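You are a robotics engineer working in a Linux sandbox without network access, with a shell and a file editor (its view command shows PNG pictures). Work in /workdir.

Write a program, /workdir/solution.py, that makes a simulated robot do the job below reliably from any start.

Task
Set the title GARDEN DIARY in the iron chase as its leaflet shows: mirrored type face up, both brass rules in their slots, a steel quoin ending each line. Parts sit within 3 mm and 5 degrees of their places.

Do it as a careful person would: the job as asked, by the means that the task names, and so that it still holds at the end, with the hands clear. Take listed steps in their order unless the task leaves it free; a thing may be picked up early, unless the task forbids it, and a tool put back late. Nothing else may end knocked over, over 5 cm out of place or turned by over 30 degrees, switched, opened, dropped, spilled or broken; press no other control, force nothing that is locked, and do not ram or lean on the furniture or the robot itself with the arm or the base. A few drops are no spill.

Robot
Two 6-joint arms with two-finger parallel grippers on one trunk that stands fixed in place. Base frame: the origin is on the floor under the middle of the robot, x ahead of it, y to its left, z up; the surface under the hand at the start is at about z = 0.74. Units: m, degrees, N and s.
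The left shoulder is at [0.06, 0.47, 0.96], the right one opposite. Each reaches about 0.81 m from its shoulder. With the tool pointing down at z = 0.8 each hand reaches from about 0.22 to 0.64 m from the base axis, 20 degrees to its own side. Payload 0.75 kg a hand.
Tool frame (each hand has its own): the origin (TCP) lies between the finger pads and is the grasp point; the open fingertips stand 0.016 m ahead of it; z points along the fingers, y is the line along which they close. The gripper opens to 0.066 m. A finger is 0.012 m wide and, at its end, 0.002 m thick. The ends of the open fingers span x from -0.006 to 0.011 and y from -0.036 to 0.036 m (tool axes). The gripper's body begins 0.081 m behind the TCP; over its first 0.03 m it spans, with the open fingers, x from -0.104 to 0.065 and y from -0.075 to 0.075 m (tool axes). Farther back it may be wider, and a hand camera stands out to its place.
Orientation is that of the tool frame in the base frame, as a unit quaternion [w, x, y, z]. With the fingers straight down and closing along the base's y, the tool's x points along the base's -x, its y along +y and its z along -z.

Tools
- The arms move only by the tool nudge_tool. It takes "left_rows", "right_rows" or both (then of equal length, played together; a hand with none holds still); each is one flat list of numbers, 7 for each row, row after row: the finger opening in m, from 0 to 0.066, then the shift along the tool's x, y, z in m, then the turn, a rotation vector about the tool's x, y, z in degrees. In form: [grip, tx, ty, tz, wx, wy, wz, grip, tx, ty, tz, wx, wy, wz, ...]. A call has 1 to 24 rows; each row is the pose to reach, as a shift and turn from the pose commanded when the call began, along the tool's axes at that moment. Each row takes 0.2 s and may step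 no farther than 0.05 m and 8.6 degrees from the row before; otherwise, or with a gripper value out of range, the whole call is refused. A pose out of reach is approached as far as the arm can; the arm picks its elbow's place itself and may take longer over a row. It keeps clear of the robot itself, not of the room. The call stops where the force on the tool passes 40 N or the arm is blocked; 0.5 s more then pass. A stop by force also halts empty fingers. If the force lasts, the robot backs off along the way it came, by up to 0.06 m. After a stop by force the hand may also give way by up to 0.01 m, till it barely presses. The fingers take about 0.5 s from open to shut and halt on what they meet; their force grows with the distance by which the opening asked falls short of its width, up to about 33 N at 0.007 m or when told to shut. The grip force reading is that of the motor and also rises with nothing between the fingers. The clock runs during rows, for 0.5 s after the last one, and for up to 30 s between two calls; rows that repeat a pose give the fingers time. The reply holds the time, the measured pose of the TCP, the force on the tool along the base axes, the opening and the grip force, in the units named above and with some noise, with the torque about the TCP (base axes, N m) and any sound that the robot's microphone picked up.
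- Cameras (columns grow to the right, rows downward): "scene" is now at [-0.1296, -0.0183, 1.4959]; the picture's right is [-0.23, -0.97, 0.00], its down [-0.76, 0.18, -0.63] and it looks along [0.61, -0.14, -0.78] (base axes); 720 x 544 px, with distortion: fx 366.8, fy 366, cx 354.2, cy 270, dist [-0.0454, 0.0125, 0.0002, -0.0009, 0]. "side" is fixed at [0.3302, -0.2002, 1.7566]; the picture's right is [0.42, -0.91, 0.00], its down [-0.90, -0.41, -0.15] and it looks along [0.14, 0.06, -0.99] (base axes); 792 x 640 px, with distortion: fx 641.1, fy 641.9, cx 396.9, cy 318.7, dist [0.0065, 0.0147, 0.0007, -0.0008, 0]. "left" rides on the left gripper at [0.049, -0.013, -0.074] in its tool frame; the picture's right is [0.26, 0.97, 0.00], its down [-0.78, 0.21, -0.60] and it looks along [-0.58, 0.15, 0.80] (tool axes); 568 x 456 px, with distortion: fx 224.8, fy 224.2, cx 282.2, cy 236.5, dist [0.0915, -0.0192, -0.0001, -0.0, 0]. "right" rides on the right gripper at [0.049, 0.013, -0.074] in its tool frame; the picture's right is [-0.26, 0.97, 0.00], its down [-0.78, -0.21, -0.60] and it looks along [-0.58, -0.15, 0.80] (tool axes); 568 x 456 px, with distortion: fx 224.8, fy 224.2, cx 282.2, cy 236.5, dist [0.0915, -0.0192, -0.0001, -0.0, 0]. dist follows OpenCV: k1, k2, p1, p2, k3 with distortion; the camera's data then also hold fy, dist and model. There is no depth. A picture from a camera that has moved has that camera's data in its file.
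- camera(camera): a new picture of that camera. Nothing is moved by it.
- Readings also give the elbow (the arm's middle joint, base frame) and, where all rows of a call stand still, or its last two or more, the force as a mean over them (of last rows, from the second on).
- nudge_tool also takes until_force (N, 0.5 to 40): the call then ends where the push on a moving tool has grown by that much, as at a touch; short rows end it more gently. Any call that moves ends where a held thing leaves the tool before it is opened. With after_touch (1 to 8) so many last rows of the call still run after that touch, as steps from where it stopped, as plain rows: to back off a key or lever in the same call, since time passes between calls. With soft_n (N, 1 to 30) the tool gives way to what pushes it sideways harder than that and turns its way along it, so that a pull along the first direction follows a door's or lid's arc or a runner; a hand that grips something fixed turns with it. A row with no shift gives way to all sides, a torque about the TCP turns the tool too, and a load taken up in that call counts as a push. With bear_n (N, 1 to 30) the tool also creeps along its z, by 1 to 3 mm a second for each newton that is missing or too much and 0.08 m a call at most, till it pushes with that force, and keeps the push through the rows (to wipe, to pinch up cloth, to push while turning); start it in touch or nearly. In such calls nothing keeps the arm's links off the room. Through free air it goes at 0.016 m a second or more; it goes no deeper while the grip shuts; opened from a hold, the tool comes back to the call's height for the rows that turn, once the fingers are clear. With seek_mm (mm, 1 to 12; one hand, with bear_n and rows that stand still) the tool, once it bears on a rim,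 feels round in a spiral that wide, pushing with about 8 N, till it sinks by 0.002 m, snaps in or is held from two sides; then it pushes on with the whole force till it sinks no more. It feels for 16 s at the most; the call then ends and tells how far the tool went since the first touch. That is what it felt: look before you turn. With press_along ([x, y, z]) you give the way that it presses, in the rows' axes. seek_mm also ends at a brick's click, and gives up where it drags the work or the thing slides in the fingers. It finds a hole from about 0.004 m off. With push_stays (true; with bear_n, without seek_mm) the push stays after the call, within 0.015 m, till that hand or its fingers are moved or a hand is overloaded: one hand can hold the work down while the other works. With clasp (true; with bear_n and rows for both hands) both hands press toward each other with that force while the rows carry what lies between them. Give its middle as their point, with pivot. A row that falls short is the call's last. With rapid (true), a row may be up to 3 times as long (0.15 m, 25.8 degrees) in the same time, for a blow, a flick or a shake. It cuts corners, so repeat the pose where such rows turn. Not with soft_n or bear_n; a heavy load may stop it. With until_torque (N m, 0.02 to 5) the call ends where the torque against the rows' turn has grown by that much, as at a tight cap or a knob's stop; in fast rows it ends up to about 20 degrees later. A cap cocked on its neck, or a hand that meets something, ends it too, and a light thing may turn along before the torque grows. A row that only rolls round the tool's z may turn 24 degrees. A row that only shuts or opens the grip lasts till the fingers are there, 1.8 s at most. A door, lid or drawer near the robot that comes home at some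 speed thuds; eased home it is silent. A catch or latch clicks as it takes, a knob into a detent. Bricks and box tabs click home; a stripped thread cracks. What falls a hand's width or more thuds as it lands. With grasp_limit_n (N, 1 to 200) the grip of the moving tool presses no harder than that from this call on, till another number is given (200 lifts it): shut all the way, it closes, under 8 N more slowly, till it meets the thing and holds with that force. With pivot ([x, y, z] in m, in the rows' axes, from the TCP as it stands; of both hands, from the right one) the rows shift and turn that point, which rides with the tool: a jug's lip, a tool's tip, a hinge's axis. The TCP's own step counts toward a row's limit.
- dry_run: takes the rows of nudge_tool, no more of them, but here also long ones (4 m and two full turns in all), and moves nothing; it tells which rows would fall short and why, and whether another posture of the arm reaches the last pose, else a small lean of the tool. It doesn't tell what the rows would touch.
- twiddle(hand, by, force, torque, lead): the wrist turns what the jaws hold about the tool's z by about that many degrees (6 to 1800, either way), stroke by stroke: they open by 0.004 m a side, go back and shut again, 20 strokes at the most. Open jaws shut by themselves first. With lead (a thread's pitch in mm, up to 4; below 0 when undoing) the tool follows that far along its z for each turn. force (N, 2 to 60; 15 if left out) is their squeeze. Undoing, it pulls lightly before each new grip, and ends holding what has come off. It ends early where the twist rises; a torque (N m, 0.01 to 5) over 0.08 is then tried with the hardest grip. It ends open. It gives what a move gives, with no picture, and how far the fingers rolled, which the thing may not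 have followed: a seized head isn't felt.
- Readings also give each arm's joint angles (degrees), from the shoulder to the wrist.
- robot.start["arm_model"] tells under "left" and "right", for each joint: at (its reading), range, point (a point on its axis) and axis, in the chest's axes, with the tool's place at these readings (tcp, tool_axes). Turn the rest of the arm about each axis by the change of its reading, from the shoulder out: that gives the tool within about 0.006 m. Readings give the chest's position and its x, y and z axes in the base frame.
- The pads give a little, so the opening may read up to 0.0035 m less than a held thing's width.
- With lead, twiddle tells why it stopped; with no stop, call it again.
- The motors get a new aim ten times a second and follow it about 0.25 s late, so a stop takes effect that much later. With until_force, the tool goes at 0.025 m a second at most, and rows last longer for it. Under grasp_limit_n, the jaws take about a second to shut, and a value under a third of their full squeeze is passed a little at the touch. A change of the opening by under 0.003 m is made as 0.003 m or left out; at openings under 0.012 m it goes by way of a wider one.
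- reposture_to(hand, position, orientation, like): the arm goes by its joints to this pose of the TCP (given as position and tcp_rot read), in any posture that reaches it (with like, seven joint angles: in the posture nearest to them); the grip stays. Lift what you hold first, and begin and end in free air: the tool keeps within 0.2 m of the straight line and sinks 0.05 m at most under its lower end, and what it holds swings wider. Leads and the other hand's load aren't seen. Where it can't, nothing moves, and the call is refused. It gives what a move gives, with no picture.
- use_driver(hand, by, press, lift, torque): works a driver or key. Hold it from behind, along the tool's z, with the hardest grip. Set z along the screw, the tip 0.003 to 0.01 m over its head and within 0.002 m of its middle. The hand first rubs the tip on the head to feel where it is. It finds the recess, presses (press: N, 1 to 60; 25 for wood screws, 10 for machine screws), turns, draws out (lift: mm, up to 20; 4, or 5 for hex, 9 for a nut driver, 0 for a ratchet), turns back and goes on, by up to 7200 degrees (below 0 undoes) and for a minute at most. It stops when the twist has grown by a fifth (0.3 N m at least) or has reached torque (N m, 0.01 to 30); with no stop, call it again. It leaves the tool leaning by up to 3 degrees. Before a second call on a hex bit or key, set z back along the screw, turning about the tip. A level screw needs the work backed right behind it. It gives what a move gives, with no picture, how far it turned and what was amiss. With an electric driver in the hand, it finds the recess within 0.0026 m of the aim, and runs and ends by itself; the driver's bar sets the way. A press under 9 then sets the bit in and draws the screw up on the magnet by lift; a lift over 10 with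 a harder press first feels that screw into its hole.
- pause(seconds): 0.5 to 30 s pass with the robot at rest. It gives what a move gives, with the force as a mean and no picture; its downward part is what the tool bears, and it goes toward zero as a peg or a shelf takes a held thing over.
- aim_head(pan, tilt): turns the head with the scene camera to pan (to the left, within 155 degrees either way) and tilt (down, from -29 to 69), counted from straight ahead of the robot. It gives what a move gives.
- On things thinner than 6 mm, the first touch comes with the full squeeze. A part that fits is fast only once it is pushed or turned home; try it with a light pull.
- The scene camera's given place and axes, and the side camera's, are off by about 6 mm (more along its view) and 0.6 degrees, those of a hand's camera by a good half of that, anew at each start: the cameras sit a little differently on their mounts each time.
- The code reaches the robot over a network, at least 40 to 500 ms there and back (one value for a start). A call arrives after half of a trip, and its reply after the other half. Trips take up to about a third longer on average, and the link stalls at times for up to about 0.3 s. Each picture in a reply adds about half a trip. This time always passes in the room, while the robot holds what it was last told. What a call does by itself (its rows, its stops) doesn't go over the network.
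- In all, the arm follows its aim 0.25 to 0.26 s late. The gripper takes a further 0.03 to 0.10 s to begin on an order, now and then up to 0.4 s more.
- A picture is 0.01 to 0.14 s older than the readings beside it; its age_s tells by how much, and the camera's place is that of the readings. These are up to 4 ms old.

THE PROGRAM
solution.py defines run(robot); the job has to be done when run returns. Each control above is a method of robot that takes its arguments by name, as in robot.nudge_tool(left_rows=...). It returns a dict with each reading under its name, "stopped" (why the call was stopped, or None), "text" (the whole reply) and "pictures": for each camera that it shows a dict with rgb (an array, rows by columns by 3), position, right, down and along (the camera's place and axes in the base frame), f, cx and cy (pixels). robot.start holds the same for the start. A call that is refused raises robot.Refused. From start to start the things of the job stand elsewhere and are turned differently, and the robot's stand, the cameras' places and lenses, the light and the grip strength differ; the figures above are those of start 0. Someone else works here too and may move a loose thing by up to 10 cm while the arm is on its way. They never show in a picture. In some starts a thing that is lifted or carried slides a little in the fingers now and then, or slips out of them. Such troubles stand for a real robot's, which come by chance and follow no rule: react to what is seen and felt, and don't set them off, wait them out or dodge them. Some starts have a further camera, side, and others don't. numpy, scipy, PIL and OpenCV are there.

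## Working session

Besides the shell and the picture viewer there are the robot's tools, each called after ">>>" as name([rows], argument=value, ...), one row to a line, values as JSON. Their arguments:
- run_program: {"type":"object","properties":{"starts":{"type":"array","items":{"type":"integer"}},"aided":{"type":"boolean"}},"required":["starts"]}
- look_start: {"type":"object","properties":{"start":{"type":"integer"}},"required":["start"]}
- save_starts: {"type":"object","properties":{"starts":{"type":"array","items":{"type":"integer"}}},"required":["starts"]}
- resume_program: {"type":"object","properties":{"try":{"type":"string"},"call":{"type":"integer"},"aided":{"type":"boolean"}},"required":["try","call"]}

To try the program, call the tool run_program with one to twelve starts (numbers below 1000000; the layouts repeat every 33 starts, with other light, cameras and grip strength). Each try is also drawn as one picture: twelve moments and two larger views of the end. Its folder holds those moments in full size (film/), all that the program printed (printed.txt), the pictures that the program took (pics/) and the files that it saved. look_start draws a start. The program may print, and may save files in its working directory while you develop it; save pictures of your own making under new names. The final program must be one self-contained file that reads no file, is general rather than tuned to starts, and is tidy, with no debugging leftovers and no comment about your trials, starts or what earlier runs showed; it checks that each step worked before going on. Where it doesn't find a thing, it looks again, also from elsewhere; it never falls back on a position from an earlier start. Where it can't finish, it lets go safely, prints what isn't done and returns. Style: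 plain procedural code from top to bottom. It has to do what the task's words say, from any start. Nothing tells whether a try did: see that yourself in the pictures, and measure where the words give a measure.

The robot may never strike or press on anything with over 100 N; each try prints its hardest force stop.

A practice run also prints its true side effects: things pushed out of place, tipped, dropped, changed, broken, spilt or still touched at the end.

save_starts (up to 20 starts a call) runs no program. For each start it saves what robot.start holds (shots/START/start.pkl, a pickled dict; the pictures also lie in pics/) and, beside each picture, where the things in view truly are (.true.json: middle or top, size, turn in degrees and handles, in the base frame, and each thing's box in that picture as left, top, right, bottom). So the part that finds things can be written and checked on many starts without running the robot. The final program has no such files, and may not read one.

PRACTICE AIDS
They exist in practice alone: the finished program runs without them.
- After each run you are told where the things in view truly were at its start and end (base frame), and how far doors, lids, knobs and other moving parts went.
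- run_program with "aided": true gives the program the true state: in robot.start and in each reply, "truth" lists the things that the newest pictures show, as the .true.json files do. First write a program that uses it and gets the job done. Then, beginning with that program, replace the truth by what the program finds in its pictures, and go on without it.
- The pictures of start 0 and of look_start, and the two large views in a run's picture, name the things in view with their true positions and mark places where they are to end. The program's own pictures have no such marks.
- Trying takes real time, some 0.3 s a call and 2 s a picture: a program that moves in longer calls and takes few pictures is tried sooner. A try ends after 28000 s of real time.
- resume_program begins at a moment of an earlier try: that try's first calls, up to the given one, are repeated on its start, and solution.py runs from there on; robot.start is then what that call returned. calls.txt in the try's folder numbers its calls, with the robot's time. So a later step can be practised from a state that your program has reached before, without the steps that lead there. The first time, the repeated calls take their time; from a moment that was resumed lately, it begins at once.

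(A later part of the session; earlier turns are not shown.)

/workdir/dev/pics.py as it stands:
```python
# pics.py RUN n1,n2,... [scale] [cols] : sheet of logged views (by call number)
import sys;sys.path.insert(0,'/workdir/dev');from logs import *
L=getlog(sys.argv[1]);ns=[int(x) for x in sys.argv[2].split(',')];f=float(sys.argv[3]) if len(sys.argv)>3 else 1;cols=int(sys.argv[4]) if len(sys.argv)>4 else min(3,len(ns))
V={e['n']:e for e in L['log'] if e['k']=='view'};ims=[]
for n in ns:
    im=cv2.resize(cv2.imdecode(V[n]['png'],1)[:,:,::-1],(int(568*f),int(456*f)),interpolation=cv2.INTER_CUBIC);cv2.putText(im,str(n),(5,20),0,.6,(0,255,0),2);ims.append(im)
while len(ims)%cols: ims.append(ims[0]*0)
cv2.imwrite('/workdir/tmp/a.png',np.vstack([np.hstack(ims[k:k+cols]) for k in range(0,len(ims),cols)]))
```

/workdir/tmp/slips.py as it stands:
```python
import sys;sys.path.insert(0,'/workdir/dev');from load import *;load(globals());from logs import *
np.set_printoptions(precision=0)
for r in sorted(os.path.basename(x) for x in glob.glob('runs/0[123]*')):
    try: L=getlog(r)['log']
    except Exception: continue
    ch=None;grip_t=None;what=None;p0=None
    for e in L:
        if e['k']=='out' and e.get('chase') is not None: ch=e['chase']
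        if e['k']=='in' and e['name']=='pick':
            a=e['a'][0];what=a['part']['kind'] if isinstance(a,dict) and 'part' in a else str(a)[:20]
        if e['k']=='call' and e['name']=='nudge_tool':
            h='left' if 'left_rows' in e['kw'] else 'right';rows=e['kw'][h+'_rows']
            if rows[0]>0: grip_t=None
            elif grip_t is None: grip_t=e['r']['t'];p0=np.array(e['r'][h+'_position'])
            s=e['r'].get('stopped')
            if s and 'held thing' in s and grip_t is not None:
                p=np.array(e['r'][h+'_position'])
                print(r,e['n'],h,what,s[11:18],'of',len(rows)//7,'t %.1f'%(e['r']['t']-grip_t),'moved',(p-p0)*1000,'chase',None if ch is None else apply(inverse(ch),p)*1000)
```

>>> run_program(starts=[260,261,262,263,264,265,266,267,279,280,288,291])

```text
start 260: the program ran to its end; ended at 927 s after 461 calls; force stops 0; side effects: none; picture: runs/035_start260/film.png
truly, at the start (base frame, m): iron chase middle [0.464, -0.147, 0.748], turned 11.0 degrees; letter g type middle [0.4, 0.114, 0.756], turned -102.0 degrees; letter a type middle [0.466, -0.32, 0.756], turned -95.0 degrees; letter r type middle [0.46, 0.052, 0.756], turned -104.0 degrees; letter d type middle [0.535, -0.373, 0.756], turned -84.0 degrees; letter e type middle [0.339, 0.177, 0.756], turned -94.0 degrees; letter n type middle [0.399, -0.375, 0.756], turned -90.0 degrees; leaf ornament middle [0.399, -0.429, 0.756], turned -96.0 degrees; letter d type middle [0.325, 0.07, 0.756], turned -98.0 degrees; letter i type middle [0.534, -0.319, 0.756], turned -85.0 degrees; letter a type middle [0.407, 0.168, 0.756], turned -96.0 degrees; letter r type middle [0.467, -0.428, 0.756], turned -91.0 degrees; letter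 y type middle [0.332, 0.123, 0.756], turned -98.0 degrees; leaf ornament middle [0.467, -0.374, 0.756], turned -91.0 degrees; brass rule middle [0.49, -0.478, 0.756], turned 1.0 degrees; steel quoin middle [0.392, 0.061, 0.755], turned -102.0 degrees
truly, at the end (base frame, m): iron chase middle [0.427, -0.177, 0.748], turned 11.0 degrees; letter g type middle [0.49, -0.137, 0.758], turned 11.0 degrees; letter a type middle [0.465, -0.142, 0.758], turned 11.0 degrees; letter r type middle [0.423, -0.206, 0.758], turned 11.0 degrees; letter d type middle [0.42, -0.15, 0.758], turned 11.0 degrees; letter e type middle [0.4, -0.154, 0.758], turned 11.0 degrees; letter n type middle [0.375, -0.159, 0.758], turned 11.0 degrees; leaf ornament middle [0.504, -0.19, 0.758], turned 11.0 degrees; letter d type middle [0.484, -0.194, 0.758], turned 11.0 degrees; letter i type middle [0.467, -0.197, 0.758], turned 11.0 degrees; letter a type middle [0.447, -0.201, 0.758], turned 11.0 degrees; letter r type middle [0.441, -0.146, 0.758], turned 11.0 degrees; letter y type middle [0.401, -0.21, 0.758], turned 11.0 degrees; leaf ornament middle [0.382, -0.214, 0.758], turned 11.0 degrees; brass rule middle [0.414, -0.116, 0.758], turned -169.0 degrees; steel quoin middle [0.362, -0.217, 0.757], turned 11.0 degrees
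All parts are set.
calls 461 pics 107 real 988 cpu 80

start 261: the program ran to its end; ended at 934 s after 491 calls; force stops 0; side effects: none; picture: runs/035_start261/film.png
truly, at the start (base frame, m): iron chase middle [0.504, -0.097, 0.748], turned 15.0 degrees; letter g type middle [0.447, 0.122, 0.756], turned -98.0 degrees; letter a type middle [0.491, -0.319, 0.756], turned -75.0 degrees; letter r type middle [0.511, 0.064, 0.756], turned -100.0 degrees; letter d type middle [0.573, -0.346, 0.756], turned -64.0 degrees; letter e type middle [0.382, 0.181, 0.756], turned -90.0 degrees; letter n type middle [0.446, -0.394, 0.756], turned -70.0 degrees; leaf ornament middle [0.465, -0.444, 0.756], turned -76.0 degrees; letter d type middle [0.376, 0.073, 0.756], turned -94.0 degrees; letter i type middle [0.554, -0.295, 0.756], turned -65.0 degrees; letter a type middle [0.45, 0.176, 0.756], turned -92.0 degrees; letter r type middle [0.529, -0.42, 0.756], turned -71.0 degrees; letter y type middle [0.379, 0.127, 0.756], turned -94.0 degrees; leaf ornament middle [0.51, -0.37, 0.756], turned -71.0 degrees; brass rule middle [0.567, -0.459, 0.756], turned 21.0 degrees; steel quoin middle [0.443, 0.069, 0.755], turned -98.0 degrees
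truly, at the end (base frame, m): iron chase middle [0.418, -0.164, 0.748], turned 14.0 degrees; letter g type middle [0.479, -0.12, 0.758], turned 14.0 degrees; letter a type middle [0.454, -0.126, 0.758], turned 14.0 degrees; letter r type middle [0.416, -0.192, 0.758], turned 14.0 degrees; letter d type middle [0.41, -0.137, 0.758], turned 14.0 degrees; letter e type middle [0.39, -0.142, 0.758], turned 14.0 degrees; letter n type middle [0.366, -0.148, 0.758], turned 14.0 degrees; leaf ornament middle [0.496, -0.172, 0.758], turned 14.0 degrees; letter d type middle [0.476, -0.177, 0.758], turned 14.0 degrees; letter i type middle [0.459, -0.181, 0.758], turned 14.0 degrees; letter a type middle [0.439, -0.186, 0.758], turned 14.0 degrees; letter r type middle [0.431, -0.132, 0.758], turned 14.0 degrees; letter y type middle [0.393, -0.198, 0.758], turned 14.0 degrees; leaf ornament middle [0.374, -0.203, 0.758], turned 14.0 degrees; brass rule middle [0.402, -0.103, 0.758], turned -166.0 degrees; steel quoin middle [0.355, -0.207, 0.757], turned 14.0 degrees
All parts are set.
calls 491 pics 107 real 984 cpu 75

start 262: the program ran to its end; ended at 1006 s after 483 calls; force stops 0; side effects: none; picture: runs/035_start262/film.png
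truly, at the start (base frame, m): iron chase middle [0.507, -0.153, 0.748], turned 93.0 degrees; letter g type middle [0.459, 0.084, 0.756], turned -103.0 degrees; letter a type middle [0.497, -0.367, 0.756], turned -97.0 degrees; letter r type middle [0.519, 0.021, 0.756], turned -105.0 degrees; letter d type middle [0.564, -0.422, 0.756], turned -85.0 degrees; letter e type middle [0.399, 0.147, 0.756], turned -94.0 degrees; letter n type middle [0.428, -0.42, 0.756], turned -92.0 degrees; leaf ornament middle [0.427, -0.474, 0.756], turned -97.0 degrees; letter d type middle [0.384, 0.04, 0.756], turned -98.0 degrees; letter i type middle [0.565, -0.368, 0.756], turned -87.0 degrees; letter a type middle [0.467, 0.137, 0.756], turned -96.0 degrees; letter r type middle [0.495, -0.475, 0.756], turned -93.0 degrees; letter y type middle [0.392, 0.093, 0.756], turned -98.0 degrees; leaf ornament middle [0.496, -0.421, 0.756], turned -93.0 degrees; brass rule middle [0.516, -0.525, 0.756], turned -1.0 degrees; steel quoin middle [0.452, 0.03, 0.755], turned -102.0 degrees
truly, at the end (base frame, m): iron chase middle [0.436, -0.188, 0.748], turned 90.0 degrees; letter g type middle [0.408, -0.118, 0.758], turned 90.0 degrees; letter a type middle [0.409, -0.144, 0.758], turned 90.0 degrees; letter r type middle [0.463, -0.196, 0.758], turned 90.0 degrees; letter d type middle [0.409, -0.19, 0.758], turned 90.0 degrees; letter e type middle [0.409, -0.21, 0.758], turned 90.0 degrees; letter n type middle [0.409, -0.233, 0.758], turned 91.0 degrees; leaf ornament middle [0.463, -0.114, 0.758], turned 90.0 degrees; letter d type middle [0.463, -0.134, 0.758], turned 90.0 degrees; letter i type middle [0.463, -0.152, 0.758], turned 90.0 degrees; letter a type middle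 [0.463, -0.172, 0.758], turned 90.0 degrees; letter r type middle [0.409, -0.168, 0.758], turned 90.0 degrees; letter y type middle [0.464, -0.219, 0.758], turned 91.0 degrees; leaf ornament middle [0.464, -0.238, 0.758], turned 91.0 degrees; brass rule middle [0.374, -0.189, 0.758], turned 90.0 degrees; steel quoin middle [0.464, -0.259, 0.757], turned 90.0 degrees
All parts are set.
calls 483 pics 111 real 1056 cpu 80

start 263: the program ran to its end; ended at 1149 s after 559 calls; force stops 0; side effects: none; picture: runs/035_start263/film.png
truly, at the start (base frame, m): iron chase middle [0.573, -0.158, 0.748], turned 17.0 degrees; letter g type middle [0.52, 0.065, 0.756], turned -92.0 degrees; letter a type middle [0.588, -0.331, 0.756], turned -107.0 degrees; letter r type middle [0.591, 0.014, 0.756], turned -94.0 degrees; letter d type middle [0.644, -0.397, 0.756], turned -95.0 degrees; letter e type middle [0.449, 0.115, 0.756], turned -83.0 degrees; letter n type middle [0.511, -0.371, 0.756], turned -102.0 degrees; leaf ornament middle [0.5, -0.424, 0.756], turned -107.0 degrees; letter d type middle [0.455, 0.007, 0.756], turned -87.0 degrees; letter i type middle [0.654, -0.344, 0.756], turned -97.0 degrees; letter a type middle [0.517, 0.119, 0.756], turned -85.0 degrees; letter r type middle [0.567, -0.437, 0.756], turned -103.0 degrees; letter y type middle [0.452, 0.061, 0.756], turned -87.0 degrees; leaf ornament middle [0.577, -0.384, 0.756], turned -103.0 degrees; brass rule middle [0.579, -0.491, 0.756], turned -11.0 degrees; steel quoin middle [0.523, 0.011, 0.755], turned -91.0 degrees
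truly, at the end (base frame, m): iron chase middle [0.42, -0.173, 0.748], turned 15.0 degrees; letter g type middle [0.48, -0.128, 0.758], turned 15.0 degrees; letter a type middle [0.455, -0.135, 0.758], turned 15.0 degrees; letter r type middle [0.419, -0.202, 0.758], turned 15.0 degrees; letter d type middle [0.412, -0.147, 0.758], turned 15.0 degrees; letter e type middle [0.391, -0.153, 0.758], turned 15.0 degrees; letter n type middle [0.368, -0.159, 0.758], turned 16.0 degrees; leaf ornament middle [0.498, -0.18, 0.758], turned 15.0 degrees; letter d type middle [0.479, -0.185, 0.758], turned 15.0 degrees; letter i type middle [0.462, -0.19, 0.758], turned 15.0 degrees; letter a type middle [0.442, -0.196, 0.758], turned 15.0 degrees; letter r type middle [0.432, -0.142, 0.758], turned 15.0 degrees; letter y type middle [0.397, -0.208, 0.758], turned 16.0 degrees; leaf ornament middle [0.378, -0.213, 0.758], turned 16.0 degrees; brass rule middle [0.403, -0.113, 0.758], turned 15.0 degrees; steel quoin middle [0.359, -0.219, 0.757], turned 16.0 degrees
All parts are set.
calls 559 pics 111 real 1145 cpu 78

start 264: the program ran to its end; ended at 1074 s after 483 calls; force stops 0; side effects: none; picture: runs/035_start264/film.png
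truly, at the start (base frame, m): iron chase middle [0.527, -0.156, 0.748], turned -9.0 degrees; letter g type middle [0.528, 0.063, 0.756], turned -98.0 degrees; letter a type middle [0.437, -0.343, 0.756], turned -110.0 degrees; letter r type middle [0.592, 0.005, 0.756], turned -100.0 degrees; letter d type middle [0.49, -0.412, 0.756], turned -98.0 degrees; letter e type middle [0.463, 0.121, 0.756], turned -90.0 degrees; letter n type middle [0.358, -0.379, 0.756], turned -105.0 degrees; leaf ornament middle [0.345, -0.432, 0.756], turned -110.0 degrees; letter d type middle [0.456, 0.014, 0.756], turned -94.0 degrees; letter i type middle [0.503, -0.36, 0.756], turned -100.0 degrees; letter a type middle [0.531, 0.117, 0.756], turned -92.0 degrees; letter r type middle [0.411, -0.448, 0.756], turned -106.0 degrees; letter y type middle [0.46, 0.068, 0.756], turned -94.0 degrees; leaf ornament middle [0.424, -0.396, 0.756], turned -106.0 degrees; brass rule middle [0.42, -0.502, 0.756], turned -14.0 degrees; steel quoin middle [0.524, 0.009, 0.755], turned -98.0 degrees
truly, at the end (base frame, m): iron chase middle [0.458, -0.203, 0.748], turned -8.0 degrees; letter g type middle [0.531, -0.184, 0.758], turned -8.0 degrees; letter a type middle [0.505, -0.181, 0.758], turned -8.0 degrees; letter r type middle [0.446, -0.228, 0.758], turned -8.0 degrees; letter d type middle [0.461, -0.175, 0.758], turned -8.0 degrees; letter e type middle [0.44, -0.172, 0.758], turned -8.0 degrees; letter n type middle [0.416, -0.169, 0.758], turned -7.0 degrees; leaf ornament middle [0.528, -0.239, 0.758], turned -8.0 degrees; letter d type middle [0.508, -0.236, 0.758], turned -8.0 degrees; letter i type middle [0.49, -0.234, 0.758], turned -8.0 degrees; letter a type middle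 [0.47, -0.231, 0.758], turned -8.0 degrees; letter r type middle [0.482, -0.178, 0.758], turned -8.0 degrees; letter y type middle [0.423, -0.225, 0.758], turned -8.0 degrees; leaf ornament middle [0.404, -0.223, 0.758], turned -8.0 degrees; brass rule middle [0.466, -0.141, 0.758], turned -8.0 degrees; steel quoin middle [0.384, -0.22, 0.757], turned -8.0 degrees
All parts are set.
calls 483 pics 110 real 1073 cpu 100

start 265: the program ran to its end; ended at 1126 s after 511 calls; force stops 0; side effects: none; picture: runs/035_start265/film.png
truly, at the start (base frame, m): iron chase middle [0.564, -0.157, 0.748], turned 4.0 degrees; letter g type middle [0.543, 0.108, 0.756], turned -95.0 degrees; letter a type middle [0.534, -0.334, 0.756], turned -95.0 degrees; letter r type middle [0.61, 0.053, 0.756], turned -97.0 degrees; letter d type middle [0.603, -0.387, 0.756], turned -84.0 degrees; letter e type middle [0.475, 0.163, 0.756], turned -87.0 degrees; letter n type middle [0.467, -0.389, 0.756], turned -90.0 degrees; leaf ornament middle [0.468, -0.443, 0.756], turned -96.0 degrees; letter d type middle [0.474, 0.055, 0.756], turned -91.0 degrees; letter i type middle [0.602, -0.333, 0.756], turned -85.0 degrees; letter a type middle [0.543, 0.162, 0.756], turned -89.0 degrees; letter r type middle [0.536, -0.442, 0.756], turned -91.0 degrees; letter y type middle [0.475, 0.109, 0.756], turned -90.0 degrees; leaf ornament middle [0.535, -0.388, 0.756], turned -91.0 degrees; brass rule middle [0.558, -0.492, 0.756], turned 1.0 degrees; steel quoin middle [0.542, 0.054, 0.755], turned -95.0 degrees
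truly, at the end (base frame, m): iron chase middle [0.447, -0.206, 0.748], turned 0.0 degrees; letter g type middle [0.517, -0.179, 0.758], turned 0.0 degrees; letter a type middle [0.491, -0.179, 0.758], turned 0.0 degrees; letter r type middle [0.438, -0.233, 0.758], turned 0.0 degrees; letter d type middle [0.445, -0.179, 0.758], turned 0.0 degrees; letter e type middle [0.425, -0.179, 0.758], turned 0.0 degrees; letter n type middle [0.4, -0.179, 0.758], turned 0.0 degrees; leaf ornament middle [0.52, -0.233, 0.758], turned 0.0 degrees; letter d type middle [0.5, -0.234, 0.758], turned 0.0 degrees; letter i type middle [0.482, -0.234, 0.758], turned 0.0 degrees; letter a type middle [0.462, -0.234, 0.758], turned 0.0 degrees; letter r type middle [0.467, -0.179, 0.758], turned 0.0 degrees; letter y type middle [0.415, -0.233, 0.758], turned 0.0 degrees; leaf ornament middle [0.395, -0.233, 0.758], turned 0.0 degrees; brass rule middle [0.447, -0.144, 0.758], turned 180.0 degrees; steel quoin middle [0.376, -0.233, 0.757], turned 0.0 degrees
STOPPED 354 stopped in row 4 (right hand): the held thing left the tool; the commanded pose is now the measured one
All parts are set.
calls 511 pics 106 real 1098 cpu 77

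start 266: the program ran to its end; ended at 1904 s after 916 calls; force stops 0; side effects: none; picture: runs/035_start266/film.png
truly, at the start (base frame, m): iron chase middle [0.523, -0.114, 0.748], turned -90.0 degrees; letter g type middle [0.587, 0.14, 0.756], turned -95.0 degrees; letter a type middle [0.568, -0.304, 0.756], turned -96.0 degrees; letter r type middle [0.655, 0.086, 0.756], turned -97.0 degrees; letter d type middle [0.636, -0.358, 0.756], turned -85.0 degrees; letter e type middle [0.519, 0.194, 0.756], turned -86.0 degrees; letter n type middle [0.5, -0.358, 0.756], turned -91.0 degrees; leaf ornament middle [0.5, -0.412, 0.756], turned -97.0 degrees; letter d type middle [0.519, 0.086, 0.756], turned -90.0 degrees; letter i type middle [0.636, -0.304, 0.756], turned -86.0 degrees; letter a type middle [0.587, 0.194, 0.756], turned -88.0 degrees; letter r type middle [0.568, -0.412, 0.756], turned -92.0 degrees; letter y type middle [0.519, 0.14, 0.756], turned -90.0 degrees; leaf ornament middle [0.568, -0.358, 0.756], turned -92.0 degrees; brass rule middle [0.59, -0.462, 0.756], turned 0.0 degrees; steel quoin middle [0.587, 0.086, 0.755], turned -94.0 degrees
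truly, at the end (base frame, m): 
STOPPED 459 stopped in row 16 (left hand): the held thing left the tool; the commanded pose is now the measured one
Stopped before the last check: no quoin was found within reach
Not set, or not seen seated: quoin (part 17)
calls 916 pics 262 real 1577 cpu 191

start 267: the program ran to its end; ended at 975 s after 497 calls; force stops 0; side effects: none; picture: runs/035_start267/film.png
truly, at the start (base frame, m): iron chase middle [0.652, -0.099, 0.748], turned -7.0 degrees; letter g type middle [0.494, 0.134, 0.756], turned -94.0 degrees; letter a type middle [0.573, -0.295, 0.756], turned -120.0 degrees; letter r type middle [0.563, 0.081, 0.756], turned -96.0 degrees; letter d type middle [0.613, -0.372, 0.756], turned -109.0 degrees; letter e type middle [0.426, 0.187, 0.756], turned -86.0 degrees; letter n type middle [0.489, -0.316, 0.756], turned -115.0 degrees; leaf ornament middle [0.467, -0.366, 0.756], turned -121.0 degrees; letter d type middle [0.427, 0.079, 0.756], turned -90.0 degrees; letter i type middle [0.635, -0.323, 0.756], turned -110.0 degrees; letter a type middle [0.494, 0.188, 0.756], turned -88.0 degrees; letter r type middle [0.529, -0.393, 0.756], turned -116.0 degrees; letter y type middle [0.426, 0.133, 0.756], turned -89.0 degrees; leaf ornament middle [0.551, -0.344, 0.756], turned -116.0 degrees; brass rule middle [0.529, -0.448, 0.756], turned -24.0 degrees; steel quoin middle [0.495, 0.08, 0.755], turned -93.0 degrees
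truly, at the end (base frame, m): iron chase middle [0.35, -0.096, 0.748], turned -20.0 degrees; letter g type middle [0.426, -0.094, 0.758], turned -20.0 degrees; letter a type middle [0.401, -0.085, 0.758], turned -20.0 degrees; letter r type middle [0.333, -0.119, 0.758], turned -20.0 degrees; letter d type middle [0.359, -0.07, 0.758], turned -20.0 degrees; letter e type middle [0.339, -0.063, 0.758], turned -20.0 degrees; letter n type middle [0.316, -0.055, 0.758], turned -20.0 degrees; leaf ornament middle [0.41, -0.147, 0.758], turned -20.0 degrees; letter d type middle [0.392, -0.14, 0.758], turned -20.0 degrees; letter i type middle [0.375, -0.134, 0.758], turned -20.0 degrees; letter a type middle [0.356, -0.127, 0.758], turned -20.0 degrees; letter r type middle [0.379, -0.077, 0.758], turned -20.0 degrees; letter y type middle [0.313, -0.111, 0.758], turned -20.0 degrees; leaf ornament middle [0.293, -0.104, 0.758], turned -20.0 degrees; brass rule middle [0.372, -0.037, 0.758], turned -20.0 degrees; steel quoin middle [0.274, -0.097, 0.757], turned -20.0 degrees
STOPPED 47 stopped in row 10 (right hand): the held thing left the tool; the commanded pose is now the measured one
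All parts are set.
calls 497 pics 109 real 993 cpu 71

start 279: the program ran to its end; ended at 1602 s after 751 calls; force stops 0; side effects: none; picture: runs/035_start279/film.png
truly, at the start (base frame, m): iron chase middle [0.514, -0.145, 0.748], turned -92.0 degrees; letter g type middle [0.527, 0.102, 0.756], turned -89.0 degrees; letter a type middle [0.473, -0.331, 0.756], turned -100.0 degrees; letter r type middle [0.601, 0.055, 0.756], turned -91.0 degrees; letter d type middle [0.537, -0.39, 0.756], turned -89.0 degrees; letter e type middle [0.454, 0.148, 0.756], turned -80.0 degrees; letter n type middle [0.401, -0.38, 0.756], turned -95.0 degrees; leaf ornament middle [0.397, -0.434, 0.756], turned -101.0 degrees; letter d type middle [0.466, 0.041, 0.756], turned -84.0 degrees; letter i type middle [0.541, -0.336, 0.756], turned -90.0 degrees; letter a type middle [0.522, 0.155, 0.756], turned -82.0 degrees; letter r type middle [0.465, -0.439, 0.756], turned -96.0 degrees; letter y type middle [0.46, 0.094, 0.756], turned -84.0 degrees; leaf ornament middle [0.469, -0.385, 0.756], turned -96.0 degrees; brass rule middle [0.483, -0.49, 0.756], turned -4.0 degrees; steel quoin middle [0.533, 0.048, 0.755], turned -88.0 degrees
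truly, at the end (base frame, m): iron chase middle [0.432, -0.18, 0.748], turned -96.0 degrees; letter g type middle [0.452, -0.252, 0.758], turned -96.0 degrees; letter a type middle [0.455, -0.227, 0.758], turned -96.0 degrees; letter r type middle [0.406, -0.168, 0.758], turned -96.0 degrees; letter d type middle [0.46, -0.182, 0.758], turned -96.0 degrees; letter e type middle [0.462, -0.161, 0.758], turned -96.0 degrees; letter n type middle [0.464, -0.139, 0.758], turned -96.0 degrees; leaf ornament middle [0.397, -0.25, 0.758], turned -96.0 degrees; letter d type middle [0.399, -0.231, 0.758], turned -96.0 degrees; letter i type middle [0.401, -0.213, 0.758], turned -96.0 degrees; letter a type middle [0.403, -0.192, 0.758], turned -96.0 degrees; letter r type middle [0.457, -0.203, 0.758], turned -96.0 degrees; letter y type middle [0.408, -0.148, 0.758], turned -96.0 degrees; leaf ornament middle [0.41, -0.128, 0.758], turned -96.0 degrees; brass rule middle [0.494, -0.186, 0.758], turned -96.0 degrees; steel quoin middle [0.467, -0.112, 0.757], turned -96.0 degrees
STOPPED 394 stopped in row 3 (right hand): the held thing left the tool; the commanded pose is now the measured one
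STOPPED 405 stopped in row 8 (right hand): the held thing left the tool; the commanded pose is now the measured one
STOPPED 540 stopped in row 4 (right hand): the held thing left the tool; the commanded pose is now the measured one
Stopped before the last check: no quoin was found within reach
Not set, or not seen seated: quoin (part 17)
calls 751 pics 206 real 1336 cpu 150

start 280: the program ran to its end; ended at 1232 s after 559 calls; force stops 0; side effects: none; picture: runs/035_start280/film.png
truly, at the start (base frame, m): iron chase middle [0.457, -0.16, 0.748], turned -165.0 degrees; letter g type middle [0.477, 0.116, 0.756], turned -94.0 degrees; letter a type middle [0.461, -0.327, 0.756], turned -96.0 degrees; letter r type middle [0.546, 0.063, 0.756], turned -96.0 degrees; letter d type middle [0.529, -0.381, 0.756], turned -85.0 degrees; letter e type middle [0.408, 0.169, 0.756], turned -85.0 degrees; letter n type middle [0.393, -0.38, 0.756], turned -91.0 degrees; leaf ornament middle [0.392, -0.434, 0.756], turned -97.0 degrees; letter d type middle [0.41, 0.061, 0.756], turned -90.0 degrees; letter i type middle [0.529, -0.327, 0.756], turned -86.0 degrees; letter a type middle [0.476, 0.17, 0.756], turned -88.0 degrees; letter r type middle [0.46, -0.435, 0.756], turned -92.0 degrees; letter y type middle [0.409, 0.115, 0.756], turned -89.0 degrees; leaf ornament middle [0.461, -0.381, 0.756], turned -92.0 degrees; brass rule middle [0.482, -0.485, 0.756], turned 0.0 degrees; steel quoin middle [0.478, 0.062, 0.755], turned -93.0 degrees
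truly, at the end (base frame, m): iron chase middle [0.457, -0.16, 0.748], turned -165.0 degrees; letter g type middle [0.396, -0.204, 0.758], turned -165.0 degrees; letter a type middle [0.421, -0.197, 0.758], turned -165.0 degrees; letter r type middle [0.458, -0.131, 0.758], turned -165.0 degrees; letter d type middle [0.465, -0.186, 0.758], turned -165.0 degrees; letter e type middle [0.485, -0.18, 0.758], turned -165.0 degrees; letter n type middle [0.509, -0.174, 0.758], turned -165.0 degrees; leaf ornament middle [0.379, -0.152, 0.758], turned -165.0 degrees; letter d type middle [0.398, -0.147, 0.758], turned -165.0 degrees; letter i type middle [0.415, -0.142, 0.758], turned -165.0 degrees; letter a type middle [0.435, -0.137, 0.758], turned -165.0 degrees; letter r type middle [0.444, -0.191, 0.758], turned -165.0 degrees; letter y type middle [0.478, -0.126, 0.758], turned -165.0 degrees; leaf ornament middle [0.499, -0.12, 0.758], turned -165.0 degrees; brass rule middle [0.472, -0.22, 0.758], turned -165.0 degrees; steel quoin middle [0.518, -0.115, 0.757], turned -165.0 degrees
All parts are set.
calls 559 pics 110 real 1179 cpu 78

start 288: the program ran to its end; ended at 1226 s after 513 calls; force stops 0; side effects: none; picture: runs/035_start288/film.png
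truly, at the start (base frame, m): iron chase middle [0.514, -0.158, 0.748], turned -96.0 degrees; letter g type middle [0.485, 0.089, 0.756], turned -88.0 degrees; letter a type middle [0.473, -0.347, 0.756], turned -92.0 degrees; letter r type middle [0.558, 0.042, 0.756], turned -90.0 degrees; letter d type middle [0.544, -0.397, 0.756], turned -81.0 degrees; letter e type middle [0.411, 0.135, 0.756], turned -80.0 degrees; letter n type middle [0.409, -0.405, 0.756], turned -88.0 degrees; leaf ornament middle [0.412, -0.459, 0.756], turned -93.0 degrees; letter d type middle [0.423, 0.027, 0.756], turned -84.0 degrees; letter i type middle [0.541, -0.343, 0.756], turned -82.0 degrees; letter a type middle [0.479, 0.142, 0.756], turned -82.0 degrees; letter r type middle [0.48, -0.455, 0.756], turned -88.0 degrees; letter y type middle [0.417, 0.081, 0.756], turned -84.0 degrees; leaf ornament middle [0.477, -0.401, 0.756], turned -88.0 degrees; brass rule middle [0.505, -0.504, 0.756], turned 3.0 degrees; steel quoin middle [0.491, 0.035, 0.755], turned -88.0 degrees
truly, at the end (base frame, m): iron chase middle [0.432, -0.181, 0.748], turned -100.0 degrees; letter g type middle [0.446, -0.254, 0.758], turned -100.0 degrees; letter a type middle [0.451, -0.229, 0.758], turned -100.0 degrees; letter r type middle [0.407, -0.168, 0.758], turned -100.0 degrees; letter d type middle [0.459, -0.184, 0.758], turned -100.0 degrees; letter e type middle [0.463, -0.164, 0.758], turned -100.0 degrees; letter n type middle [0.467, -0.139, 0.758], turned -100.0 degrees; leaf ornament middle [0.392, -0.248, 0.758], turned -100.0 degrees; letter d type middle [0.395, -0.229, 0.758], turned -100.0 degrees; letter i type middle [0.398, -0.211, 0.758], turned -100.0 degrees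; letter a type middle [0.402, -0.191, 0.758], turned -100.0 degrees; letter r type middle [0.455, -0.206, 0.758], turned -100.0 degrees; letter y type middle [0.411, -0.144, 0.758], turned -100.0 degrees; leaf ornament middle [0.414, -0.125, 0.758], turned -100.0 degrees; brass rule middle [0.493, -0.192, 0.758], turned 80.0 degrees; steel quoin middle [0.418, -0.106, 0.757], turned -100.0 degrees
STOPPED 372 stopped in row 4 (left hand): the held thing left the tool; the commanded pose is now the measured one
All parts are set.
calls 513 pics 110 real 1144 cpu 80

start 291: the program ran to its end; ended at 938 s after 490 calls; force stops 0; side effects: none; picture: runs/035_start291/film.png
truly, at the start (base frame, m): iron chase middle [0.49, -0.142, 0.748], turned -12.0 degrees; letter g type middle [0.474, 0.092, 0.756], turned -98.0 degrees; letter a type middle [0.541, -0.314, 0.756], turned -99.0 degrees; letter r type middle [0.538, 0.033, 0.756], turned -100.0 degrees; letter d type middle [0.605, -0.372, 0.756], turned -88.0 degrees; letter e type middle [0.409, 0.15, 0.756], turned -90.0 degrees; letter n type middle [0.47, -0.363, 0.756], turned -95.0 degrees; leaf ornament middle [0.466, -0.417, 0.756], turned -100.0 degrees; letter d type middle [0.402, 0.042, 0.756], turned -94.0 degrees; letter i type middle [0.609, -0.318, 0.756], turned -89.0 degrees; letter a type middle [0.477, 0.145, 0.756], turned -92.0 degrees; letter r type middle [0.534, -0.421, 0.756], turned -95.0 degrees; letter y type middle [0.406, 0.096, 0.756], turned -94.0 degrees; leaf ornament middle [0.538, -0.368, 0.756], turned -95.0 degrees; brass rule middle [0.553, -0.473, 0.756], turned -4.0 degrees; steel quoin middle [0.47, 0.038, 0.755], turned -98.0 degrees
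truly, at the end (base frame, m): iron chase middle [0.415, -0.161, 0.748], turned -16.0 degrees; letter g type middle [0.49, -0.153, 0.758], turned -16.0 degrees; letter a type middle [0.465, -0.146, 0.758], turned -16.0 degrees; letter r type middle [0.399, -0.185, 0.758], turned -16.0 degrees; letter d type middle [0.421, -0.134, 0.758], turned -16.0 degrees; letter e type middle [0.401, -0.128, 0.758], turned -16.0 degrees; letter n type middle [0.378, -0.122, 0.758], turned -16.0 degrees; leaf ornament middle [0.479, -0.207, 0.758], turned -16.0 degrees; letter d type middle [0.459, -0.201, 0.758], turned -16.0 degrees; letter i type middle [0.442, -0.196, 0.758], turned -16.0 degrees; letter a type middle [0.422, -0.191, 0.758], turned -16.0 degrees; letter r type middle [0.442, -0.14, 0.758], turned -16.0 degrees; letter y type middle [0.379, -0.179, 0.758], turned -16.0 degrees; leaf ornament middle [0.36, -0.173, 0.758], turned -16.0 degrees; brass rule middle [0.432, -0.1, 0.758], turned -16.0 degrees; steel quoin middle [0.339, -0.168, 0.757], turned -16.0 degrees
STOPPED 355 stopped in row 4 (left hand): the held thing left the tool; the commanded pose is now the measured one
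All parts are set.
calls 490 pics 106 real 1003 cpu 78
```

```bash
cd /workdir && export OPENBLAS_NUM_THREADS=1; python dev/sum.py 035 | cut -c1-600; python tmp/slips.py | tail -8; python dev/tr.py 035_start266 450 466 m | cut -c1-150;  python dev/tr.py 035_start279 530 548 m | cut -c1-150
```

```text
035_start260 38 fc(466,-147); 49 fc(430,-176); 54 nopick G; 57 search G 1v; 440 mend12; 447 mend11; 454 mend5
035_start261 38 fc(504,-99); 52 fc(418,-165); 78 unsettled; 126 unsettled; 185 fc(418,-165); 470 mend12; 477 mend11; 484 mend5
035_start262 38 fc(514,-153); 51 fc(443,-188); 243 nopick A; 317 fc(443,-188); 383 fc(443,-188); 413 fc(443,-188); 462 mend12; 469 mend11; 476 mend5
035_start263 38 fc(575,-161); 54 fc(422,-175); 81 unsettled; 123 unsettled; 214 nopick leaf; 463 ins15 x2 True; 495 ins16 x2 True; 538 mend12; 545 mend11; 552 mend5
035_start264 53 fc(537,-152); 66 fc(469,-199); 462 mend12; 469 mend11; 476 mend5
035_start265 38 fc(567,-160); 53 fc(449,-208); 354 STOP(the held thing left th); 354 ins13 x0 False; 356 search rule 1v; 489 mend12; 497 mend11; 504 mend5
035_start266 38 fc(525,-116); 52 fc(410,-149); 57 nopick G; 106 ins1 x2 True; 171 unsettled; 177 unsettled; 301 unsettled; 301 nopick R; 399 nopick quoin; 401 nopick quoin; 459 STOP(the held thing left th); 461 search quoin 1v; 499 roll_over; 503 nopick quoin; 550 search quoin 23v; 682 search quoin 51v; 687 nopick quoin; 691 unsettled; 691 nopick quoin; 695 nopick quoin; 708 search quoin 6v; 713 nopick quoin; 717 nopick quoin; 730 search quoin 6v; 735 nopick quoin; 739 unsettled; 739 nopick quoin; 743 nopick quoin; 756 search quoin 6v; 761 nopick quoin; 765 nopick quoin; 780 search quoin 7v; 9
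035_start267 38 fc(658,-100); 47 STOP(the held thing left th); 52 fc(573,-115); 70 fc(356,-98); 247 nopick A; 249 search A 1v; 474 mend12; 481 mend11; 490 mend5
035_start279 38 fc(519,-142); 51 fc(438,-177); 56 nopick G; 95 fc(438,-177); 114 fc(438,-177); 394 STOP(the held thing left th); 394 roll_over; 396 search quoin 1v; 405 STOP(the held thing left th); 405 ins15 x0 False; 474 search quoin 25v; 533 search quoin 19v; 540 STOP(the held thing left th); 540 roll_over; 600 search quoin 21v; 748 search quoin 54v
035_start280 38 fc(458,-161); 58 nopick G; 249 unsettled; 295 ins9 x2 True; 302 unsettled; 302 nopick R; 356 fc(458,-161); 382 unsettled; 437 fc(459,-161); 545 mend12; 553 mend5
035_start288 38 fc(515,-159); 51 fc(433,-181); 68 nopick G; 72 unsettled; 72 nopick G; 205 unsettled; 205 nopick D; 372 STOP(the held thing left th); 375 search rule 1v; 490 mend12; 498 mend11; 506 mend5
035_start291 38 fc(491,-144); 51 fc(415,-162); 193 unsettled; 193 nopick D; 355 STOP(the held thing left th); 357 search rule 1v; 468 mend12; 475 mend11; 483 mend5
035_start265 354 right rule row 4 ( of 14 t 2.1 moved [-1.  4. 58.] chase [-109. -191.   82.]
035_start266 459 left quoin row 16  of 20 t 4.5 moved [-202.  -66.   58.] chase [-158.  -43.   86.]
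035_start267 47 right None row 10  of 10 t 11.3 moved [-115.  -12.   12.] chase [-175.  -97.   30.]
035_start279 394 right quoin row 3 ( of 3 t 1.7 moved [ 1. -1. 57.] chase [157. -17.  90.]
035_start279 405 right quoin row 8 ( of 12 t 4.0 moved [ 53. 179.  53.] chase [-30.  18.  86.]
035_start279 540 right quoin row 4 ( of 4 t 2.0 moved [ 1.  1. 70.] chase [-101. -158.   94.]
035_start288 372 left rule row 4 ( of 20 t 2.4 moved [-0. -4. 51.] chase [-380.  -12.   76.]
035_start291 355 left rule row 4 ( of 19 t 1.8 moved [-0. -1. 54.] chase [-11. 369.  79.]
450   mv r 1 [445 -79 760] err [-0.5  0.6  0.3] [0.1 0.1 0.2] gap 41.3
451   mv r 1 [445 -79 800] err [ 1.2 -1.  -0.8] [-0.3  0.2  0. ] gap 41.3
451 < insert True
452 VIEW right
452 < chase True (411.4,-148.3,743.1|-94.9 ln0.7)
452 < measure_seat (-70.1,26.6,2.3|-0.5 ln0.9)
452 < check_seat True
452 < set_part None
452 > set_part 16
452 > fetch quoin
452 > search quoin 1
452 < search None
452 > pick left quoin(594.8,90.1,744.0|-93.6 ln0.0) ln30
453   mv r 5 [ 356 -380  864] err [ 2.2 -2.4  2.1] [-0.1  0.2  0.3] gap 41.3
454   mv l 5 [595  90 792] err [-2.9 -3.4  0.6] [-0.   0.3  0.1] gap 40.5
455 VIEW left
456   mv l 1 [595  90 783] err [-1.  -1.6 -0.2] [-0.1  0.5  0. ] gap 40.5
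457   mv l 7 [595  90 759] err [-0.   0.1  0.1] [0.  0.2 0.2] gap 40.5
457 < settle True
458   mv l 0 [597  90 759] err [0. 0. 0.] [0. 0. 0.] gap 21.2
458 < pick (-0.0,-4.3,28.9|90.0 ln150.2)
458 > put_down left quoin
459 STOP stopped in row 16 (left hand): the held thing left the tool; the commanded pose is now the measured one
459   mv l 5 [290 -30 783] err [100.8  44.4  36.8] [11.8  0.5 37.1] gap 0.0
459 < put_down None
459 > search quoin 1
460   mv l 5 [409   9 873] err [ 2.1 -0.2  9.4] [-0.6 -0.5  0.3] gap 66.0
461 VIEW left
461 < search None
461 > search quoin 1
461 < search None
461 > pick right quoin(417.5,25.8,740.0|-153.4 ln0.0) ln10
462   mv l 5 [336 300 904] err [ 0.2 -2.7  1.3] [-0.6 -0.4  0.1] gap 66.0
464   mv r 5 [417  26 788] err [ 1.6 -0.8 -3.3] [-0.3  0.2  0.1] gap 50.2
465 VIEW right
466   mv r 1 [412  24 779] err [ 2.2 -0.2 -1.2] [-0.1  0.2 -0. ] gap 50.2
530 VIEW left
531   mv l 5 [336 300 904] err [-1.2  0.5  0.2] [-0.1 -0.2 -0.2] gap 66.0
532   mv r 5 [ 506 -113  873] err [ 0.3  0.2 -1.6] [-0.5  0.3  0.5] gap 65.7
533 VIEW right
533 < search None
533 > search quoin 1
533 < search None
533 > pick right quoin(293.8,-48.3,740.0|-89.9 ln0.0) ln0 plain
535   mv r 5 [294 -48 788] err [0.3 0.1 0.7] [ 0.2  0.2 -0.6] gap 49.9
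536 VIEW right
537   mv r 1 [290 -49 773] err [0.8 1.3 0.4] [ 0.2 -0.1 -0. ] gap 49.9
538   mv r 7 [290 -49 749] err [ 0.5 -0.3 -0.2] [ 0.1 -0.1  0. ] gap 49.9
538 < settle True
539   mv r 0 [291 -50 748] err [0. 0. 0.] [0. 0. 0.] gap 31.3
539 < pick (4.3,0.0,28.6|0.0 ln179.9)
540 STOP stopped in row 4 (right hand): the held thing left the tool; the commanded pose is now the measured one
540   mv r 2 [291 -50 818] err [0.  0.6 0.2] [-0.2 -0.1  0.1] gap 0.0
540 < ridged False
540 > roll_over quoin (4.3,0.0,28.6|0.0 ln179.9)
540 > put_down right quoin
540 < put_down None
540 < roll_over None
540 > search quoin 2
542   mv r 5 [321 -31 873] err [-0.5  1.9  8.2] [ 0.6 -0.2  0.3] gap 66.0
543 VIEW right
544   mv r 5 [269 -23 873] err [1.2 0.4 2.1] [ 0.7 -0.3  0.1] gap 66.0
545 VIEW right
547   mv r 5 [313 -83 873] err [0.  0.4 0.8] [ 0.3 -0.3 -0.3] gap 66.0
548 VIEW right
```

```bash
cd /workdir && export OPENBLAS_NUM_THREADS=1 && python dev/pics.py 035_start279 396,407,543,545 0.8 4; cp tmp/a.png tmp/b.png; python dev/tr.py 035_start266 466 512 | grep -v settle | cut -c1-150; python dev/pics.py 035_start266 461,465,501,503 0.8 4; python - <<'P'
import cv2,numpy as np
cv2.imwrite('/workdir/tmp/a.png',np.vstack([cv2.imread('/workdir/tmp/b.png'),cv2.imread('/workdir/tmp/a.png')]))
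P
```

```text
469 < pick (6.2,0.0,26.7|0.0 ln169.9)
469 > put_down right quoin
474 < put_down quoin(381.0,-298.3,740.0|-0.0 ln0.0)
474 > search quoin 1
474 < search None
474 > search quoin 1
474 < search None
474 > pick right quoin(381.0,-298.3,740.0|-0.0 ln0.0) ln0 plain
476 VIEW right
479 < pick (4.3,0.0,29.8|0.0 ln180.0)
481 VIEW right
483 VIEW right
485 VIEW right
485 < ridged False
485 > roll_over quoin (4.3,0.0,29.8|0.0 ln180.0)
485 > put_down right quoin
489 < put_down quoin(362.9,-300.6,740.0|-29.7 ln0.0)
494 > put_down right quoin
499 < put_down quoin(380.6,-299.0,740.0|0.3 ln0.0)
499 < roll_over None
499 > search quoin 1
499 < search None
499 > search quoin 1
499 < search None
499 > pick right quoin(380.6,-299.0,740.0|0.3 ln0.0) ln0 plain
501 VIEW right
503 VIEW right
503 < pick None
503 > search quoin 1
505 VIEW right
507 VIEW right
510 VIEW right
512 VIEW rightTraceback (most recent call last):
  File "/workdir/dev/pics.py", line 6, in <module>
    im=cv2.resize(cv2.imdecode(V[n]['png'],1)[:,:,::-1],(int(568*f),int(456*f)),interpolation=cv2.INTER_CUBIC);cv2.putText(im,str(n),(5,20),0,.6,(0,255,0),2);ims.append(im)
                               ~^^^
KeyError: 407
Traceback (most recent call last):
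  File "<stdin>", line 2, in <module>
ValueError: all the input array dimensions except for the concatenation axis must match exactly, but along dimension 1, the array at index 0 has size 1362 and the array at index 1 has size 1816
```

View /workdir/tmp/a.png

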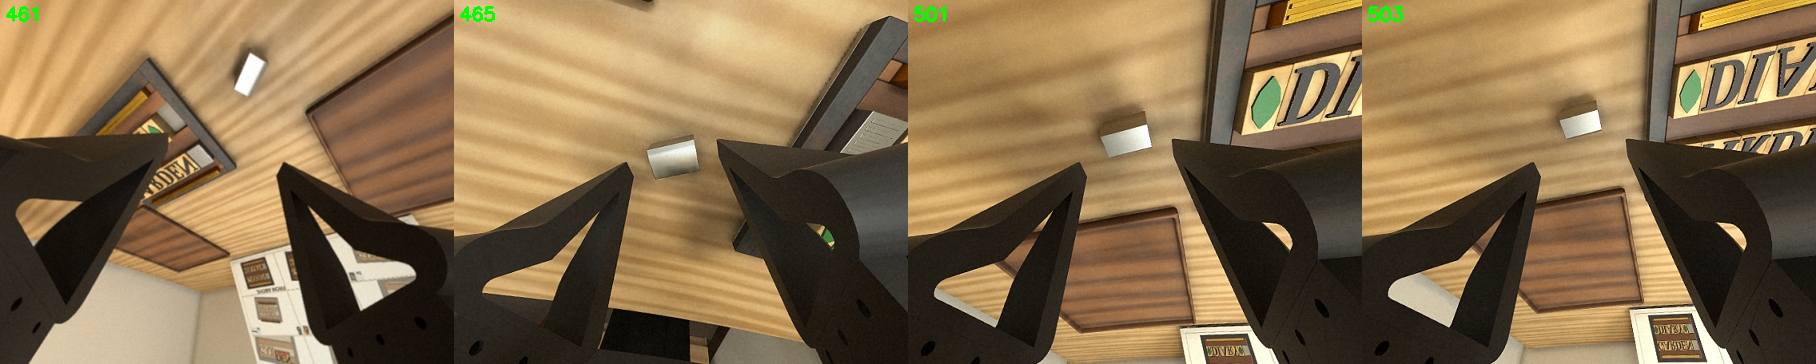

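```bash
cd /workdir && export OPENBLAS_NUM_THREADS=1 && python dev/tr.py 035_start266 501 503 f | grep "x32\|VIEW" | cut -c1-80 | head -30; python dev/tr.py 035_start279 390 412 | grep -v settle | cut -c1-150; python dev/pics.py 035_start279 396,408,543,545 0.8 4
```

```text
501 VIEW right
    fit 22x32 0.64 52 [-2.5 -0.3 -0.8  0.1  0.   0.2]
    fit 16x32 1.00 73 [ 0.6 -0.3 -1.2  0.1  0.2  0.2]
    fit 19x32 0.67 51 [-0.8 -0.3 -0.8  0.1  0.   0.2]
    fit 20x32 0.67 52 [-1.5 -0.3 -0.8  0.1  0.   0.2]
    fit 21x32 0.66 53 [-2.  -0.3 -0.8  0.1  0.   0.3]
    fit 24x32 0.63 52 [-3.3 -0.3 -0.8  0.1  0.   0.2]
    fit 22x32 0.57 47 [ 1.7 -0.3 -1.  -0.   0.   0.4]
    fit 16x32 1.00 73 [-1.4 -0.3 -1.2  0.1  0.2  0.5]
    fit 19x32 0.66 51 [ 0.  -0.3 -1.   0.1  0.   0.4]
    fit 20x32 0.62 50 [ 0.7 -0.3 -1.   0.1  0.   0.4]
    fit 21x32 0.59 48 [ 1.2 -0.3 -1.   0.   0.   0.4]
    fit 24x32 0.54 46 [ 2.5 -0.3 -1.  -0.1  0.   0.3]
503 VIEW right
    fit 22x32 0.64 52 [-2.6 -0.2 -1.8  0.1  0.   0.3]
    fit 16x32 1.00 72 [ 0.8 -0.3 -2.7  0.1  0.2  0.3]
    fit 19x32 0.64 49 [ 2.1 -0.2 -1.9  0.   0.   0.3]
    fit 20x32 0.59 47 [ 2.8 -0.2 -1.9  0.   0.   0.3]
    fit 21x32 0.55 45 [ 3.3 -0.2 -1.9 -0.   0.   0.2]
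    fit 24x32 0.62 52 [-3.3 -0.2 -1.8  0.1  0.   0.3]
    fit 22x32 0.53 43 [ 1.7 -0.2 -1.9  0.1  0.   0.6]
    fit 16x32 1.00 73 [-1.2 -0.3 -2.7  0.1  0.2  0.6]
    fit 19x32 0.64 49 [ 0.1 -0.2 -1.9  0.   0.   0.6]
    fit 20x32 0.58 46 [ 0.8 -0.2 -1.9  0.   0.   0.6]
    fit 21x32 0.56 46 [ 1.3 -0.2 -2.  -0.   0.   0.5]
    fit 24x32 0.52 43 [ 2.5 -0.2 -1.9  0.1  0.   0.6]
    fit 22x32 0.53 43 [ 3.  -0.  -1.9  0.1  0.   0.6]
    fit 16x32 1.00 72 [ 0.  -0.1 -2.7  0.1  0.2  0.6]
    fit 19x32 0.64 49 [ 1.3 -0.1 -1.9  0.   0.   0.6]
    fit 20x32 0.58 46 [ 2.  -0.1 -1.9  0.   0.   0.6]
393 < pick (3.3,0.0,29.1|0.0 ln179.9)
394 STOP stopped in row 3 (right hand): the held thing left the tool; the commanded pose is now the measured one
394 < ridged False
394 > roll_over quoin (3.3,0.0,29.1|0.0 ln179.9)
394 > put_down right quoin
394 < put_down None
394 < roll_over None
394 > search quoin 2
396 VIEW right
396 < search None
396 > search quoin 1
396 < search None
396 > pick right quoin(412.3,-318.5,744.0|-110.7 ln0.0) ln0 plain
399 VIEW right
402 < pick (3.4,0.0,29.0|0.0 ln179.8)
404 VIEW right
404 < ridged True
404 < fetch (3.4,0.0,29.0|0.0 ln179.8)
404 > insert 15 (3.4,0.0,29.0|0.0 ln179.8)
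405 STOP stopped in row 8 (right hand): the held thing left the tool; the commanded pose is now the measured one
405 < insert False
405 > search quoin 2
408 VIEW right
410 VIEW right
```

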